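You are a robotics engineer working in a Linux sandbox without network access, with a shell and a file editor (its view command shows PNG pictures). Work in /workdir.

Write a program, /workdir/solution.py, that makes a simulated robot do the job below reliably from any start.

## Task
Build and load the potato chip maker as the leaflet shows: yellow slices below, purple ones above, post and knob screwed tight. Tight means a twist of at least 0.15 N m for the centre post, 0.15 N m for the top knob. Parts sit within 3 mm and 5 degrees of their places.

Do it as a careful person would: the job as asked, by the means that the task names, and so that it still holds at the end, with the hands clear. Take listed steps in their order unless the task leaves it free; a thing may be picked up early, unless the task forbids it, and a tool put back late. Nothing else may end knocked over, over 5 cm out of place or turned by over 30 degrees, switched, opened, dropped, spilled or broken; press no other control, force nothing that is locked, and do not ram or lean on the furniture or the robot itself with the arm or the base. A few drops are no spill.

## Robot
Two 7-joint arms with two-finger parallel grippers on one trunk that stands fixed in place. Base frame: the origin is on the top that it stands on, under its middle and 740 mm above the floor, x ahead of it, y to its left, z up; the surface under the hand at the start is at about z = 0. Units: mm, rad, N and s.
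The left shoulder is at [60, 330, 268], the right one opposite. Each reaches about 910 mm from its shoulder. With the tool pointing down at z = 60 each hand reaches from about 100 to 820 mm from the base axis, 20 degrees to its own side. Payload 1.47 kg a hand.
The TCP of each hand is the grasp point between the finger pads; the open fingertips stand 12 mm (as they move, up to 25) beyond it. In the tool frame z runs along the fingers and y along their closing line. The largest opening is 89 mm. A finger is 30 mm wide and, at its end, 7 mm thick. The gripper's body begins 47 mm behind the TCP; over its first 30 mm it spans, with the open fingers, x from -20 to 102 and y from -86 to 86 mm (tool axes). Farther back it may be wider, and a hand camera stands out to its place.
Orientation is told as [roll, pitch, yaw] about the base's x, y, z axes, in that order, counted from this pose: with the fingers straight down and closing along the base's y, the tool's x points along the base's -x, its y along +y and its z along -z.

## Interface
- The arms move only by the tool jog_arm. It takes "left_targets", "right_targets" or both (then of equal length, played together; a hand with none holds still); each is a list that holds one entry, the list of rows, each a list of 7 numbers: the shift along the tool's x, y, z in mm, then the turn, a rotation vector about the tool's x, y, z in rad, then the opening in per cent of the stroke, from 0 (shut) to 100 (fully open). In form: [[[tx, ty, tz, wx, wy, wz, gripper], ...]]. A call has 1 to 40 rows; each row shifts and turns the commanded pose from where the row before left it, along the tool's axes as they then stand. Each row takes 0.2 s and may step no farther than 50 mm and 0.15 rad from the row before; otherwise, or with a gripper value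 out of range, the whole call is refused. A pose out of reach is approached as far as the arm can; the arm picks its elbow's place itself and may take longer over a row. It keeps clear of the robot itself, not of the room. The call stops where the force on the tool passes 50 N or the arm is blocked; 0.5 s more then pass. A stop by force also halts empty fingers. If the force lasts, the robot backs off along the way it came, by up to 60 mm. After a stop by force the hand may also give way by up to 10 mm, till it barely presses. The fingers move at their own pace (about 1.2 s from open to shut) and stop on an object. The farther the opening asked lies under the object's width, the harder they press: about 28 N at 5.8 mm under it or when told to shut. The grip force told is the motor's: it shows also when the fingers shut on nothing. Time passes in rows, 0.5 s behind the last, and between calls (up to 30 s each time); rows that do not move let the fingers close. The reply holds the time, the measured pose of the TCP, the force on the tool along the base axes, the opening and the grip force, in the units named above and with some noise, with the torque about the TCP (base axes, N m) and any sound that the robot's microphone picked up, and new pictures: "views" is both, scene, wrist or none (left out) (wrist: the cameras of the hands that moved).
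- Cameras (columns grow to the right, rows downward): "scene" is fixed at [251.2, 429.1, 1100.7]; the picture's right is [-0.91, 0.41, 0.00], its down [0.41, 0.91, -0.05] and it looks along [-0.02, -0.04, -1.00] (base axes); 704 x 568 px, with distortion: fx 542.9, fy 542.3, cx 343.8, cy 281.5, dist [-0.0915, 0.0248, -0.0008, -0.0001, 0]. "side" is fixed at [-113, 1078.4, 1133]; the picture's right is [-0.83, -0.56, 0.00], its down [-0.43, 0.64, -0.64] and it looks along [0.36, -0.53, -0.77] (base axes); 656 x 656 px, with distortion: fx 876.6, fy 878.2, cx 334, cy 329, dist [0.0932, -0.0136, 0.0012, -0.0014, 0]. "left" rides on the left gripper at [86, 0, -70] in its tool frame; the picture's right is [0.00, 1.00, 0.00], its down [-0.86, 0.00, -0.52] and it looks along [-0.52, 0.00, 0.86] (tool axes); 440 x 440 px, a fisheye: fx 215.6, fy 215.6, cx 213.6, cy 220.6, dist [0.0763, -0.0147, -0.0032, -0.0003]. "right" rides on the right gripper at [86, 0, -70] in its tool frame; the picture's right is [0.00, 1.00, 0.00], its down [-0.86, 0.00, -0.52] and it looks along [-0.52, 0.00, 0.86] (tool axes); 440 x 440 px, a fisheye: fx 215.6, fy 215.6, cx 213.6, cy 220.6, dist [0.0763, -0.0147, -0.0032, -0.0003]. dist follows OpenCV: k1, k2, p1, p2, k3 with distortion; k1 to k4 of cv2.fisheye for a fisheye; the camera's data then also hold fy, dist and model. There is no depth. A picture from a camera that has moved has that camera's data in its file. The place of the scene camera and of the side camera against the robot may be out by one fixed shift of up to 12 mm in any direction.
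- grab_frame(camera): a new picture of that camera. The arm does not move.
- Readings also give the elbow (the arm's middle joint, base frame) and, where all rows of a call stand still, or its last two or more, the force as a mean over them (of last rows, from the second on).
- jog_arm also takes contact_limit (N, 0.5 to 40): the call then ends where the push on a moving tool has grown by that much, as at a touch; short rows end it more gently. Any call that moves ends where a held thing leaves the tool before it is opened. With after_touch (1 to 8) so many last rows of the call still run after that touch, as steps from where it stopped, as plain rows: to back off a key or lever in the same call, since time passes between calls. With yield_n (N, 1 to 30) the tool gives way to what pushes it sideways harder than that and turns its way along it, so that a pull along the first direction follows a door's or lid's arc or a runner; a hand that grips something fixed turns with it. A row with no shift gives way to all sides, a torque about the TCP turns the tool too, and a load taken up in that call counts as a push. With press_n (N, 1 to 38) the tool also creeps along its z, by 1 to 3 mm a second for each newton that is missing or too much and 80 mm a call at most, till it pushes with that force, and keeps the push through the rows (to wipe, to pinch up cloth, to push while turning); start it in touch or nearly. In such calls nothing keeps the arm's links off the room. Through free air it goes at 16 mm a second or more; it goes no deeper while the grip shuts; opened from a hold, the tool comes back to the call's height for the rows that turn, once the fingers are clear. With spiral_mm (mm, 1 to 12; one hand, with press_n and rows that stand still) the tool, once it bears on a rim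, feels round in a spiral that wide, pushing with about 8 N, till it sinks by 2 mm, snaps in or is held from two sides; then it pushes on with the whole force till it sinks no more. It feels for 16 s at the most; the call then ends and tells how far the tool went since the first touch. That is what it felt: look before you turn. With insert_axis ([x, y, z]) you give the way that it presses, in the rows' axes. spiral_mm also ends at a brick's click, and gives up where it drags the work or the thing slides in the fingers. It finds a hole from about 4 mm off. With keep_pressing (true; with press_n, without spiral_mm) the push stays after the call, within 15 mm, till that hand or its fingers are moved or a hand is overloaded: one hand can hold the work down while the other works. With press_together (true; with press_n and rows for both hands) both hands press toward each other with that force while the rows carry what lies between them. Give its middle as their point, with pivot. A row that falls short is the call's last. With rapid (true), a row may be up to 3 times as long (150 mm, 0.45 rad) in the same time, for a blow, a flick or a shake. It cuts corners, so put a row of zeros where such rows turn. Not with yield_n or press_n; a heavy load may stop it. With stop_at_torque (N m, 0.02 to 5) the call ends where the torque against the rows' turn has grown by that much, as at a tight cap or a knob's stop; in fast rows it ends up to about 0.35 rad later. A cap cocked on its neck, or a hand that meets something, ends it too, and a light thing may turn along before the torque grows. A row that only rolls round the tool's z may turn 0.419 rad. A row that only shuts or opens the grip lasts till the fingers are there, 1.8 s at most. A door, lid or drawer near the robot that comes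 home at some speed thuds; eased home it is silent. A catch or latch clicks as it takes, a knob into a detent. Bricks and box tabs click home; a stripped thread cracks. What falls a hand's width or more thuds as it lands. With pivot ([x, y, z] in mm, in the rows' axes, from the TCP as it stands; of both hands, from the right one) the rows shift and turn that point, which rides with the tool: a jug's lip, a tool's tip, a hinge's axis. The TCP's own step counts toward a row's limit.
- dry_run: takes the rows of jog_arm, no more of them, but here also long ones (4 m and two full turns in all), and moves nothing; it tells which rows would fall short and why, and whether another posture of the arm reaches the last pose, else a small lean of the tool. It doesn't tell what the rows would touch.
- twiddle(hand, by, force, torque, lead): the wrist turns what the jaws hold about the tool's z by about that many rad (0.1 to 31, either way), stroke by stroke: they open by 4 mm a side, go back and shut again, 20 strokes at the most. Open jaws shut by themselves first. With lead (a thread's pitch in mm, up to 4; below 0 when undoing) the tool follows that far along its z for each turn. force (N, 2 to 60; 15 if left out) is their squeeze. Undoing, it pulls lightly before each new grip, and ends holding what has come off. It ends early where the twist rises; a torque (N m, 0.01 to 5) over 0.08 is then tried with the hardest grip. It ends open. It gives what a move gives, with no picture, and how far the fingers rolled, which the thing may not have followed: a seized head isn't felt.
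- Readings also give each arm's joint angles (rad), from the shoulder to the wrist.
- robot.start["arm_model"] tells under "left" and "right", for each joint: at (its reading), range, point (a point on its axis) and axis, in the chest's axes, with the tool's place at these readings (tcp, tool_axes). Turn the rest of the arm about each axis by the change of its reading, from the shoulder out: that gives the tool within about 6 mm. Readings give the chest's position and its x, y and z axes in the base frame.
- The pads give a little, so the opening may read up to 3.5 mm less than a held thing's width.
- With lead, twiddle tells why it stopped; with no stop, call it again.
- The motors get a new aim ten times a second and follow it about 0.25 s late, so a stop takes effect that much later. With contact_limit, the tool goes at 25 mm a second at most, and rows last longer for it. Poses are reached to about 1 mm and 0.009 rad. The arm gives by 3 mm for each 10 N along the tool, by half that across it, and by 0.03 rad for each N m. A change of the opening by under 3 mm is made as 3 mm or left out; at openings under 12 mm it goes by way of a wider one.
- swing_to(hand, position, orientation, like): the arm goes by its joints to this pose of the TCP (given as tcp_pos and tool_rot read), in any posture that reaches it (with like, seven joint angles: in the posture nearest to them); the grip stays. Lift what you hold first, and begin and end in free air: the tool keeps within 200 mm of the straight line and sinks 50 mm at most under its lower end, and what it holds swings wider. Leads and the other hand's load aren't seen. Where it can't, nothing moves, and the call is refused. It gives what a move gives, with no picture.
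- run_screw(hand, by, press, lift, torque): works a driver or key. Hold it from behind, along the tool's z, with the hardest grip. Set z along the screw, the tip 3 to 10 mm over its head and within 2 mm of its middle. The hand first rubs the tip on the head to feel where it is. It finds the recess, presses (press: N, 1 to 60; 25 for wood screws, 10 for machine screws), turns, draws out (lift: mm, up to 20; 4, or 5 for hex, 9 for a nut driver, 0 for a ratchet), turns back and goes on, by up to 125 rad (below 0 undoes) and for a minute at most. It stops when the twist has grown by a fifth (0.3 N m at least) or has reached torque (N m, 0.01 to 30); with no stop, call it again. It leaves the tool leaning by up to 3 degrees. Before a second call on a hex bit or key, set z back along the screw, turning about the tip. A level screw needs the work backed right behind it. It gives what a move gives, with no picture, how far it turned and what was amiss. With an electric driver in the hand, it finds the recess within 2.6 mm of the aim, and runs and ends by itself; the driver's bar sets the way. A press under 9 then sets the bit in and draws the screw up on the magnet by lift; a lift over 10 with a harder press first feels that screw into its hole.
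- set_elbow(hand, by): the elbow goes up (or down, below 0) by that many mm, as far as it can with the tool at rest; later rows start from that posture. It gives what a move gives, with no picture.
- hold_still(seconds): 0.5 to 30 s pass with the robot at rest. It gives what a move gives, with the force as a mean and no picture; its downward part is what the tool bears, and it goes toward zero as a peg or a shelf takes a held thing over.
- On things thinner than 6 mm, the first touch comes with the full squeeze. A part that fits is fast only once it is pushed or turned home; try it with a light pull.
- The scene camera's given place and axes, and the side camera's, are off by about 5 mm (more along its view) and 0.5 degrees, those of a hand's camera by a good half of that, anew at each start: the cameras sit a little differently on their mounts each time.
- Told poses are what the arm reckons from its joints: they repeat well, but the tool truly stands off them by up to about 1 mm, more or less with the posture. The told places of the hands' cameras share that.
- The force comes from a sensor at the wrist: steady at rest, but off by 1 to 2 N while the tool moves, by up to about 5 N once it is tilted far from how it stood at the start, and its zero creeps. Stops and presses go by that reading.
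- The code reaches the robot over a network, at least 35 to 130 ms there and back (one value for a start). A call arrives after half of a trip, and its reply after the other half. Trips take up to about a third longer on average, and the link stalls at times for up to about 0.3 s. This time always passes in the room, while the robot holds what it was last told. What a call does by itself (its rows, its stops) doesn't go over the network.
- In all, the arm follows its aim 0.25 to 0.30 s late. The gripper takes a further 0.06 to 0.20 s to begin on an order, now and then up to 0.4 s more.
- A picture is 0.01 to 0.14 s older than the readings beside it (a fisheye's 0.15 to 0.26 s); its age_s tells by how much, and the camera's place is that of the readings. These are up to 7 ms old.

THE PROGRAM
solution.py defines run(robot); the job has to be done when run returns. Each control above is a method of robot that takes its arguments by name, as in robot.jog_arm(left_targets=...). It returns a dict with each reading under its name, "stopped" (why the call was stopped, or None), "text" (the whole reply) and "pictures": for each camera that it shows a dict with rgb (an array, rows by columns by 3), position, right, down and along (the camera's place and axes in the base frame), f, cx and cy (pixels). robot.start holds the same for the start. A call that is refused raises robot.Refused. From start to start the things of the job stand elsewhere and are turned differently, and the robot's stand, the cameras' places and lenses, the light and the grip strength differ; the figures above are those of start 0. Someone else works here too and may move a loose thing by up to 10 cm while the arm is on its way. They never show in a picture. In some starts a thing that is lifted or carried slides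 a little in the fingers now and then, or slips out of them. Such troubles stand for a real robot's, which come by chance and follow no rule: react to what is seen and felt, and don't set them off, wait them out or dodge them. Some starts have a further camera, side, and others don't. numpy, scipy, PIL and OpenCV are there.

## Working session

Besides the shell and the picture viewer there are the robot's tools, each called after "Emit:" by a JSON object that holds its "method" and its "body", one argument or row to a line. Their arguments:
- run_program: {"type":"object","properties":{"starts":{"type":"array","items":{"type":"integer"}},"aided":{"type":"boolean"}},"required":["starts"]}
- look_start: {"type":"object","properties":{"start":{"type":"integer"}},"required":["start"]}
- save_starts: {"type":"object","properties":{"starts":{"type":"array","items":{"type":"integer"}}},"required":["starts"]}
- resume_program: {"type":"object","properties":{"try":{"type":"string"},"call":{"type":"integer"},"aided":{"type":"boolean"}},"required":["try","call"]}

Start 0 reads:
time: 0.0
left_tcp_pos: [68.2, 730.5, 349.5]
left_tool_rot: [0.0, 0.0, 0.0]
left_contact_force: [0.0, 0.0, 0.0]
left_moment: [0.0, 0.0, 0.0]
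left_width: 88.8
left_gripper_force: 0.0
left_joint angles: [-1.511, -0.262, -0.033, 1.965, -0.009, 1.438, 1.599]
left_elbow: [57.1, 305.1, 564.8]
right_tcp_pos: [462.5, 0.5, 303.0]
right_tool_rot: [0.0, 0.0, 0.0]
right_contact_force: [0.0, 0.0, 0.0]
right_moment: [0.0, 0.0, 0.0]
right_width: 88.8
right_gripper_force: 0.1
right_joint angles: [0.508, 0.147, 0.195, 1.651, -0.028, 1.346, -2.435]
right_elbow: [136.9, -275.9, 550.0]
chest position: [0.1, 0.0, 267.8]
chest axes: [[1.0, 0.0, 0.0], [0.0, 1.0, 0.0], [0.0, 0.0, 1.0]]
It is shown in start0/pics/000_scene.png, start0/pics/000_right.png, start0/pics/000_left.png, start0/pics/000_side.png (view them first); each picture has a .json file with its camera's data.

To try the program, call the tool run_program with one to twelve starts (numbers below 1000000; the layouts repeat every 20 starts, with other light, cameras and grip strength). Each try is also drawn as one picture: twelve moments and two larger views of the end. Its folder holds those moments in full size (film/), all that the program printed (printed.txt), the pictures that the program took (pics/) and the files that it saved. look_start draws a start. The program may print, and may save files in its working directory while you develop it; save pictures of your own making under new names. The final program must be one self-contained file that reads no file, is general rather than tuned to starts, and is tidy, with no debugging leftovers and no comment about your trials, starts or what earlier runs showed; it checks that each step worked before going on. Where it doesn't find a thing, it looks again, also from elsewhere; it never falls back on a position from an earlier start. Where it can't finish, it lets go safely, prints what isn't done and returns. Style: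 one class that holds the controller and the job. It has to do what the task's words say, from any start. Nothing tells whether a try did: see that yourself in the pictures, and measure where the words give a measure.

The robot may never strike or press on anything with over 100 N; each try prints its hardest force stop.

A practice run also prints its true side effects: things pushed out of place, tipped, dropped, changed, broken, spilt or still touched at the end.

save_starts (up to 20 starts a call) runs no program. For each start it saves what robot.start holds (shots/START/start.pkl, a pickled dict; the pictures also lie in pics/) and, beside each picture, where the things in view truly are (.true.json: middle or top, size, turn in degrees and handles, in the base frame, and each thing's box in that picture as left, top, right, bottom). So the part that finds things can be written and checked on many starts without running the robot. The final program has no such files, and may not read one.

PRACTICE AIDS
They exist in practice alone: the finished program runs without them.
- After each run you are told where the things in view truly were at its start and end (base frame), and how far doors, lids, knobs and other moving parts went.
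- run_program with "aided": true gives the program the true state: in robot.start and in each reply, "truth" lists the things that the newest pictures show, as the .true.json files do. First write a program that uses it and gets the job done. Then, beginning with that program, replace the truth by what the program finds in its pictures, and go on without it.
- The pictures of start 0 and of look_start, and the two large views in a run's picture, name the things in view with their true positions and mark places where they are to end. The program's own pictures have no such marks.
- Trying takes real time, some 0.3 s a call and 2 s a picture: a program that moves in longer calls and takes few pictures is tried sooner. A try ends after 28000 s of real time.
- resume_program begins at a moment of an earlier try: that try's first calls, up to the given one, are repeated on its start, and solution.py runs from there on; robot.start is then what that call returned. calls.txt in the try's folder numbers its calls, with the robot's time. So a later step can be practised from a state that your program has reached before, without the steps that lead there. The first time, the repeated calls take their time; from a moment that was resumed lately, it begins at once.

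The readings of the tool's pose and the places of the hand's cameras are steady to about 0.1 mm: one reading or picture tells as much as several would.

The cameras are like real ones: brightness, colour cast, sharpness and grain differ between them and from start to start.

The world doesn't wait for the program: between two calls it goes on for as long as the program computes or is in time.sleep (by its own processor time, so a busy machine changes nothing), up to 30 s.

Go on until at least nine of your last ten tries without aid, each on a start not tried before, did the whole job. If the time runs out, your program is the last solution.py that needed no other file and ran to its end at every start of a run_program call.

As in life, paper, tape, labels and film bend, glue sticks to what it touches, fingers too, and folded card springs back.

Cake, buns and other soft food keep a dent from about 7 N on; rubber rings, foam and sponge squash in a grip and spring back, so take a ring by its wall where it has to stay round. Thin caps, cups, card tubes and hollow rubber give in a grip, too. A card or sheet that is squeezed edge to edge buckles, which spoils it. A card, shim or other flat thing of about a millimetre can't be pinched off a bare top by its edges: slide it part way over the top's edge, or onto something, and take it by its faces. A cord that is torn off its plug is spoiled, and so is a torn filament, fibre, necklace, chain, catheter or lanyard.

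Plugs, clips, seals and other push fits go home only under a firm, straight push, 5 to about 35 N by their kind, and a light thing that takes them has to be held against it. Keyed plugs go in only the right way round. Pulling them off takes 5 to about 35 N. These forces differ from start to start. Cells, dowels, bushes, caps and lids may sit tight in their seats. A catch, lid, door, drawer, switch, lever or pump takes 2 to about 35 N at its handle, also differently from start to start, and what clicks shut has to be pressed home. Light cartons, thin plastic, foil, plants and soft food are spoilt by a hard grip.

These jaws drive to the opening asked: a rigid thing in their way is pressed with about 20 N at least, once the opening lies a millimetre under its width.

```bash
cd /workdir; ls -laR . | head -50; cat start0/pics/*.json; nproc; free -g; python3 -V
```

```text
.:
total 16
drwxr-xr-x  4 agent agent 4096 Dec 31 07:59 .
drwxr-xr-x 22 root  root  4096 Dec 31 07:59 ..
drwxr-xr-x  2 agent agent 4096 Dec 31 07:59 pics
drwxr-xr-x  3 agent agent 4096 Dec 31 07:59 start0

./pics:
total 8
drwxr-xr-x 2 agent agent 4096 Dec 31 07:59 .
drwxr-xr-x 4 agent agent 4096 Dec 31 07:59 ..

./start0:
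total 12
drwxr-xr-x 3 agent agent 4096 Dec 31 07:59 .
drwxr-xr-x 4 agent agent 4096 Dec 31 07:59 ..
drwxr-xr-x 2 agent agent 4096 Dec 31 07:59 pics

./start0/pics:
total 1648
drwxr-xr-x 2 agent agent   4096 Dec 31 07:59 .
drwxr-xr-x 3 agent agent   4096 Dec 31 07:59 ..
-rw-r--r-- 1 agent agent    270 Jan  1  1970 000_left.json
-rw-r--r-- 1 agent agent 300200 Jan  1  1970 000_left.png
-rw-r--r-- 1 agent agent    268 Jan  1  1970 000_right.json
-rw-r--r-- 1 agent agent 244985 Jan  1  1970 000_right.png
-rw-r--r-- 1 agent agent    274 Jan  1  1970 000_scene.json
-rw-r--r-- 1 agent agent 577024 Jan  1  1970 000_scene.png
-rw-r--r-- 1 agent agent    278 Jan  1  1970 000_side.json
-rw-r--r-- 1 agent agent 536240 Jan  1  1970 000_side.png
{"position": [-18.0, 730.3, 419.6], "right": [-0.0011, 1.0, -0.0002], "down": [0.8557, 0.001, 0.5174], "along": [0.5174, 0.0004, -0.8557], "f": 215.6, "cx": 213.6, "cy": 220.6, "fy": 215.6, "dist": [0.0763, -0.0147, -0.0032, -0.0003], "model": "fisheye", "age_s": 0.207}{"position": [377.7, 0.6, 373.4], "right": [-0.0012, 1.0, 0.0007], "down": [0.8557, 0.0006, 0.5175], "along": [0.5175, 0.0012, -0.8557], "f": 215.6, "cx": 213.6, "cy": 220.6, "fy": 215.6, "dist": [0.0763, -0.0147, -0.0032, -0.0003], "model": "fisheye", "age_s": 0.179}{"position": [251.2, 429.1, 1100.7], "right": [-0.9112, 0.412, 0.0], "down": [0.4115, 0.9101, -0.0482], "along": [-0.0198, -0.0439, -0.9988], "f": 542.9, "cx": 343.8, "cy": 281.5, "fy": 542.3, "dist": [-0.0915, 0.0248, -0.0008, -0.0001, 0], "model": "radial", "age_s": 0.02}{"position": [-113.0, 1078.4, 1133.0], "right": [-0.8308, -0.5566, 0.0], "down": [-0.4261, 0.6359, -0.6435], "along": [0.3582, -0.5346, -0.7655], "f": 876.6, "cx": 334.0, "cy": 329.0, "fy": 878.2, "dist": [0.0932, -0.0136, 0.0012, -0.0014, 0], "model":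 "radial", "age_s": 0.036}2
               total        used        free      shared  buff/cache   available
Mem:               3           0           3           0           0           3
Swap:              0           0           0
Python 3.13.15
```

View /workdir/start0/pics/000_scene.png

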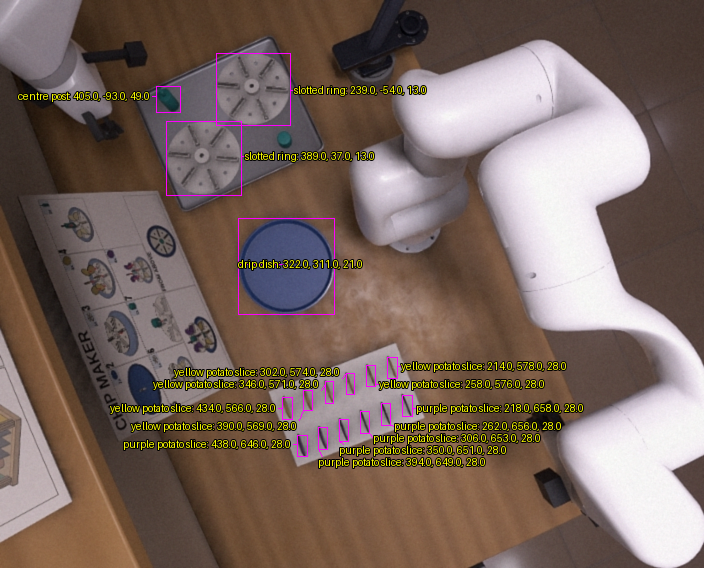

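View /workdir/start0/pics/000_right.png

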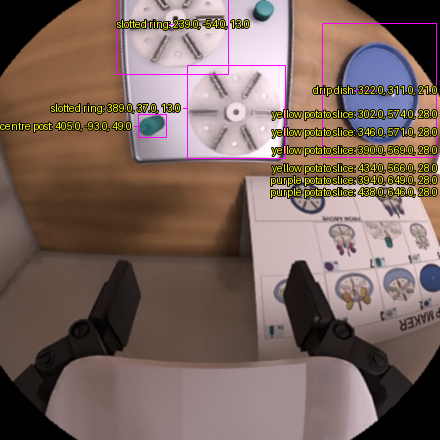

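View /workdir/start0/pics/000_left.png

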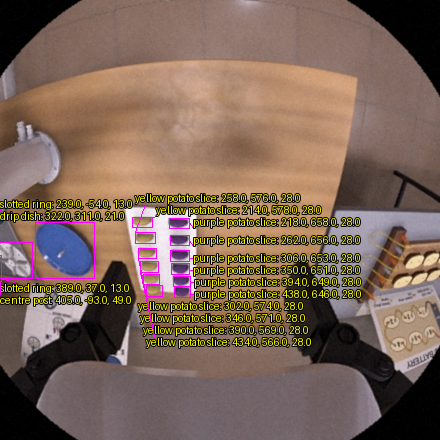

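View /workdir/start0/pics/000_side.png

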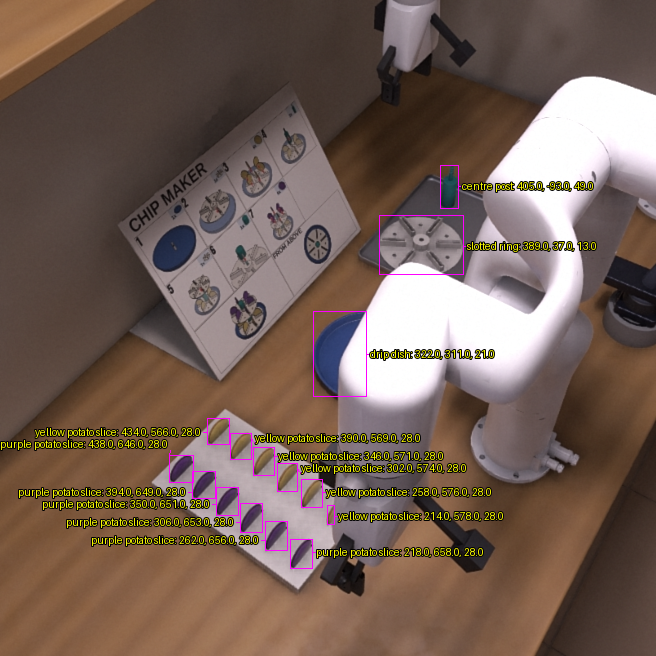

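Emit:
{"method": "save_starts", "body": {
  "starts": [0,1,2,3,4,5,6,7,8,9,10,11,12,13,14,15,16,17,18,19]
}}

```text
shots/0: start.pkl, pics/000_scene.true.json, pics/000_right.true.json, pics/000_left.true.json, pics/000_side.true.json
shots/1: start.pkl, pics/000_scene.true.json, pics/000_right.true.json, pics/000_left.true.json, pics/000_side.true.json
shots/2: start.pkl, pics/000_scene.true.json, pics/000_right.true.json, pics/000_left.true.json, pics/000_side.true.json
shots/3: start.pkl, pics/000_scene.true.json, pics/000_right.true.json, pics/000_left.true.json, pics/000_side.true.json
shots/4: start.pkl, pics/000_scene.true.json, pics/000_right.true.json, pics/000_left.true.json, pics/000_side.true.json
shots/5: start.pkl, pics/000_scene.true.json, pics/000_right.true.json, pics/000_left.true.json, pics/000_side.true.json
shots/6: start.pkl, pics/000_scene.true.json, pics/000_right.true.json, pics/000_left.true.json, pics/000_side.true.json
shots/7: start.pkl, pics/000_scene.true.json, pics/000_right.true.json, pics/000_left.true.json, pics/000_side.true.json
shots/8: start.pkl, pics/000_scene.true.json, pics/000_right.true.json, pics/000_left.true.json, pics/000_side.true.json
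shots/9: start.pkl, pics/000_scene.true.json, pics/000_right.true.json, pics/000_left.true.json, pics/000_side.true.json
shots/10: start.pkl, pics/000_scene.true.json, pics/000_right.true.json, pics/000_left.true.json, pics/000_side.true.json
shots/11: start.pkl, pics/000_scene.true.json, pics/000_right.true.json, pics/000_left.true.json, pics/000_side.true.json
shots/12: start.pkl, pics/000_scene.true.json, pics/000_right.true.json, pics/000_left.true.json, pics/000_side.true.json
shots/13: start.pkl, pics/000_scene.true.json, pics/000_right.true.json, pics/000_left.true.json, pics/000_side.true.json
shots/14: start.pkl, pics/000_scene.true.json, pics/000_right.true.json, pics/000_left.true.json, pics/000_side.true.json
shots/15: start.pkl, pics/000_scene.true.json, pics/000_right.true.json, pics/000_left.true.json, pics/000_side.true.json
shots/16: start.pkl, pics/000_scene.true.json, pics/000_right.true.json, pics/000_left.true.json, pics/000_side.true.json
shots/17: start.pkl, pics/000_scene.true.json, pics/000_right.true.json, pics/000_left.true.json, pics/000_side.true.json
shots/18: start.pkl, pics/000_scene.true.json, pics/000_right.true.json, pics/000_left.true.json, pics/000_side.true.json
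shots/19: start.pkl, pics/000_scene.true.json, pics/000_right.true.json, pics/000_left.true.json, pics/000_side.true.json
```

```bash
cd /workdir; ls -R shots/0; cat shots/0/pics/000_scene.true.json; python3 -c "
import pickle
d=pickle.load(open('shots/0/start.pkl','rb'))
for k,v in d.items():
    if k=='pictures':
        for c,p in v.items(): print(c,{a:(b if a!='rgb' else b.shape) for a,b in p.items()})
    else: print(k,repr(v))
"; pip list 2>/dev/null
```

```text
shots/0:
pics
start.pkl

shots/0/pics:
000_left.json
000_left.png
000_left.true.json
000_right.json
000_right.png
000_right.true.json
000_scene.json
000_scene.png
000_scene.true.json
000_side.json
000_side.png
000_side.true.json
{"time_s": 0.0, "things": [{"name": "drip dish", "centre": [322.0, 311.0, 21.0], "size": [190.0, 190.0, 41.0], "yaw": 58.0, "tilt": 0, "foot_top_z": [0.0, 41.0], "box": [238, 218, 334, 314]}, {"name": "slotted ring", "centre": [239.0, -54.0, 13.0], "size": [152.0, 152.0, 18.0], "yaw": -89.0, "tilt": 0, "foot_top_z": [4.0, 22.0], "box": [216, 53, 290, 125]}, {"name": "yellow potato slice", "centre": [214.0, 578.0, 28.0], "size": [44.0, 3.0, 44.0], "yaw": -93.0, "tilt": 5, "foot_top_z": [4.0, 52.0], "box": [387, 357, 397, 378]}, {"name": "yellow potato slice", "centre": [258.0, 576.0, 28.0], "size": [44.0, 3.0, 44.0], "yaw": -93.0, "tilt": 5, "foot_top_z": [4.0, 52.0], "box": [366, 365, 375, 386]}, {"name": "yellow potato slice", "centre": [302.0, 574.0, 28.0], "size": [44.0, 3.0, 44.0], "yaw": -93.0, "tilt": 5, "foot_top_z": [4.0, 52.0], "box": [346, 373, 354, 394]}, {"name": "yellow potato slice", "centre": [346.0, 571.0, 28.0], "size": [44.0, 3.0, 44.0], "yaw": -93.0, "tilt": 5, "foot_top_z": [4.0, 52.0], "box": [325, 381, 333, 403]}, {"name": "yellow potato slice", "centre": [390.0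, 569.0, 28.0], "size": [44.0, 3.0, 44.0], "yaw": -93.0, "tilt": 5, "foot_top_z": [4.0, 52.0], "box": [303, 390, 312, 410]}, {"name": "yellow potato slice", "centre": [434.0, 566.0, 28.0], "size": [44.0, 3.0, 44.0], "yaw": -93.0, "tilt": 5, "foot_top_z": [4.0, 52.0], "box": [282, 397, 292, 419]}, {"name": "slotted ring", "centre": [389.0, 37.0, 13.0], "size": [152.0, 152.0, 18.0], "yaw": -89.0, "tilt": 0, "foot_top_z": [4.0, 22.0], "box": [166, 121, 241, 195]}, {"name": "purple potato slice", "centre": [218.0, 658.0, 28.0], "size": [44.0, 3.0, 44.0], "yaw": -93.0, "tilt": 5, "foot_top_z": [4.0, 52.0], "box": [402, 395, 412, 416]}, {"name": "purple potato slice", "centre": [262.0, 656.0, 28.0], "size": [44.0, 3.0, 44.0], "yaw": -93.0, "tilt": 5, "foot_top_z": [4.0, 52.0], "box": [381, 403, 390, 425]}, {"name": "purple potato slice", "centre": [306.0, 653.0, 28.0], "size": [44.0, 3.0, 44.0], "yaw": -93.0, "tilt": 5, "foot_top_z": [4.0, 52.0], "box": [360, 411, 369, 433]}, {"name": "purple potato slice", "centre": [350.0, 651.0, 28.0], "size": [44.0, 3.0, 44.0], "yaw": -93.0, "tilt": 5, "foot_top_z": [4.0, 52.0], "box": [339, 419, 348, 441]}, {"name": "purple potato slice", "centre": [394.0, 649.0, 28.0], "size": [44.0, 3.0, 44.0], "yaw": -93.0, "tilt": 5, "foot_top_z": [4.0, 52.0], "box": [318, 427, 327, 449]}, {"name": "purple potato slice", "centre": [438.0, 646.0, 28.0], "size": [44.0, 3.0, 44.0], "yaw": -93.0, "tilt": 5, "foot_top_z": [4.0, 52.0], "box": [297, 435, 307, 456]}, {"name": "centre post", "centre": [405.0, -93.0, 49.0], "size": [27.0, 27.0, 89.0], "yaw": 91.0, "tilt": 0, "foot_top_z": [4.0, 93.0], "box": [156, 86, 180, 112]}]}stopped None
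text 'time: 0.0\nleft_tcp_pos: [68.2, 730.5, 349.5]\nleft_tool_rot: [0.0, 0.0, 0.0]\nleft_contact_force: [0.0, 0.0, 0.0]\nleft_moment: [0.0, 0.0, 0.0]\nleft_width: 88.8\nleft_gripper_force: 0.0\nleft_joint angles: [-1.511, -0.262, -0.033, 1.965, -0.009, 1.438, 1.599]\nleft_elbow: [57.1, 305.1, 564.8]\nright_tcp_pos: [462.5, 0.5, 303.0]\nright_tool_rot: [0.0, 0.0, 0.0]\nright_contact_force: [0.0, 0.0, 0.0]\nright_moment: [0.0, 0.0, 0.0]\nright_width: 88.8\nright_gripper_force: 0.1\nright_joint angles: [0.508, 0.147, 0.195, 1.651, -0.028, 1.346, -2.435]\nright_elbow: [136.9, -275.9, 550.0]\nchest position: [0.1, 0.0, 267.8]\nchest axes: [[1.0, 0.0, 0.0], [0.0, 1.0, 0.0], [0.0, 0.0, 1.0]]'
time 0.0
left_tcp_pos [68.2, 730.5, 349.5]
left_tool_rot [0.0, 0.0, 0.0]
left_contact_force [0.0, 0.0, 0.0]
left_moment [0.0, 0.0, 0.0]
left_width 88.8
left_gripper_force 0.0
left_joint angles [-1.511, -0.262, -0.033, 1.965, -0.009, 1.438, 1.599]
left_elbow [57.1, 305.1, 564.8]
right_tcp_pos [462.5, 0.5, 303.0]
right_tool_rot [0.0, 0.0, 0.0]
right_contact_force [0.0, 0.0, 0.0]
right_moment [0.0, 0.0, 0.0]
right_width 88.8
right_gripper_force 0.1
right_joint angles [0.508, 0.147, 0.195, 1.651, -0.028, 1.346, -2.435]
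right_elbow [136.9, -275.9, 550.0]
chest position [0.1, 0.0, 267.8]
chest axes [[1.0, 0.0, 0.0], [0.0, 1.0, 0.0], [0.0, 0.0, 1.0]]
scene {'position': array([ 251.2,  429.1, 1100.7]), 'right': array([-0.9112,  0.412 ,  0.    ]), 'down': array([ 0.4115,  0.9101, -0.0482]), 'along': array([-0.0198, -0.0439, -0.9988]), 'f': 542.9, 'cx': 343.8, 'cy': 281.5, 'fy': 542.3, 'dist': array([-0.0915,  0.0248, -0.0008, -0.0001,  0.    ]), 'model': 'radial', 'age_s': 0.02, 'rgb': (568, 704, 3)}
right {'position': array([377.7,   0.6, 373.4]), 'right': array([-1.2e-03,  1.0e+00,  7.0e-04]), 'down': array([8.557e-01, 6.000e-04, 5.175e-01]), 'along': array([ 0.5175,  0.0012, -0.8557]), 'f': 215.6, 'cx': 213.6, 'cy': 220.6, 'fy': 215.6, 'dist': array([ 0.0763, -0.0147, -0.0032, -0.0003]), 'model': 'fisheye', 'age_s': 0.179, 'rgb': (440, 440, 3)}
left {'position': array([-18. , 730.3, 419.6]), 'right': array([-1.1e-03,  1.0e+00, -2.0e-04]), 'down': array([0.8557, 0.001 , 0.5174]), 'along': array([ 5.174e-01,  4.000e-04, -8.557e-01]), 'f': 215.6, 'cx': 213.6, 'cy': 220.6, 'fy': 215.6, 'dist': array([ 0.0763, -0.0147, -0.0032, -0.0003]), 'model': 'fisheye', 'age_s': 0.207, 'rgb': (440, 440, 3)}
side {'position': array([-113. , 1078.4, 1133. ]), 'right': array([-0.8308, -0.5566,  0.    ]), 'down': array([-0.4261,  0.6359, -0.6435]), 'along': array([ 0.3582, -0.5346, -0.7655]), 'f': 876.6, 'cx': 334.0, 'cy': 329.0, 'fy': 878.2, 'dist': array([ 0.0932, -0.0136,  0.0012, -0.0014,  0.    ]), 'model': 'radial', 'age_s': 0.036, 'rgb': (656, 656, 3)}
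arm_model {'left': {'at': [-1.5118, -0.26215, -0.03299, 1.96542, -0.00855, 1.4385, 1.59959], 'range': [[-3.05433, 3.05433], [-2.02458, 2.05949], [-3.05433, 3.05433], [-0.05236, 3.15905], [-3.05433, 3.05433], [-1.65806, 3.10669], [-3.05433, 3.05433]], 'point': [[60.0, 330.0, 0.0], [60.0, 330.0, 0.0], [55.5, 254.2, 283.0], [56.8, 304.9, 296.6], [66.0, 654.5, 328.2], [66.0, 654.5, 328.2], [68.2, 730.4, 231.2]], 'axis': [[0.0, 0.0, -1.0], [-0.9983, 0.059, 0.0], [0.0153, 0.2588, -0.9658], [-0.9996, 0.0271, -0.0086], [-0.028, -0.9908, 0.1321], [-0.9996, 0.0282, -0.0002], [-0.0002, 0.0002, 1.0]], 'slides': [False, False, False, False, False, False, False], 'tcp': [68.2, 730.4, 81.4], 'tool_axes': [[-1.0, -0.0005, -0.0002], [-0.0005, 1.0, -0.0002], [0.0002, -0.0002, -1.0]]}, 'right': {'at': [0.50789, 0.14608, 0.19565, 1.65178, -0.02862, 1.34635, -2.43456], 'range': [[-3.05433, 3.05433], [-2.02458, 2.05949], [-3.05433, 3.05433], [-0.05236, 3.15905], [-3.05433, 3.05433], [-1.65806, 3.10669], [-3.05433, 3.05433]], 'point': [[60.0, -330.0, 0.0], [60.0, -330.0, 0.0], [97.3, -309.3, 289.9], [136.8, -275.6, 282.4], [405.1, -48.9, 281.8], [405.1, -48.9, 281.8], [462.8, 0.5, 184.9]], 'axis': [[0.0, 0.0, 1.0], [-0.4863, 0.8738, 0.0], [0.1272, 0.0708, 0.9894], [-0.6451, 0.7636, 0.0283], [0.7407, 0.634, -0.2223], [-0.6502, 0.7598, 0.0004], [0.0, 0.0005, -1.0]], 'slides': [False, False, False, False, False, False, False], 'tcp': [462.8, 0.6, 35.1], 'tool_axes': [[-1.0, -0.0007, 0.0], [-0.0007, 1.0, 0.0005], [0.0, 0.0005, -1.0]]}}
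```

```bash
cd /workdir; mkdir -p v; python3 -c "
import cv2,numpy as np,pickle
for g in range(0,20,6):
    ims=[]
    for s in range(g,min(g+6,20)):
        im=cv2.imread(f'shots/{s}/pics/000_scene.png'); print(s,im.shape)
        im=cv2.resize(im,(660,532)); cv2.putText(im,str(s),(10,30),0,1,(0,255,0),2); ims.append(im)
    while len(ims)<6: ims.append(ims[0]*0)
    cv2.imwrite(f'v/scenes{g}.png',np.vstack([np.hstack(ims[:3]),np.hstack(ims[3:])]))
im=cv2.imread('shots/0/pics/000_side.png')
cv2.imwrite('v/leaf.png',cv2.resize(im[70:390,100:380],None,fx=4,fy=4,interpolation=cv2.INTER_CUBIC))
"; python3 -c "import scipy,cv2,numpy;print(scipy.__version__,cv2.__version__,numpy.__version__)"; python3 -c "import matplotlib"; which gcc g++
```

```text
0 (568, 704, 3)
1 (568, 704, 3)
2 (568, 704, 3)
3 (568, 704, 3)
4 (568, 704, 3)
5 (568, 704, 3)
6 (568, 704, 3)
7 (568, 704, 3)
8 (568, 704, 3)
9 (568, 704, 3)
10 (568, 704, 3)
11 (568, 704, 3)
12 (568, 704, 3)
13 (568, 704, 3)
14 (568, 704, 3)
15 (568, 704, 3)
16 (568, 704, 3)
17 (568, 704, 3)
18 (568, 704, 3)
19 (568, 704, 3)
1.16.1 4.12.0 2.3.5Traceback (most recent call last):
  File "<string>", line 1, in <module>
    import matplotlib
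ModuleNotFoundError: No module named 'matplotlib'
which: no gcc in (/usr/local/sbin:/usr/local/bin:/usr/sbin:/usr/bin:/sbin:/bin)
which: no g++ in (/usr/local/sbin:/usr/local/bin:/usr/sbin:/usr/bin:/sbin:/bin)
```

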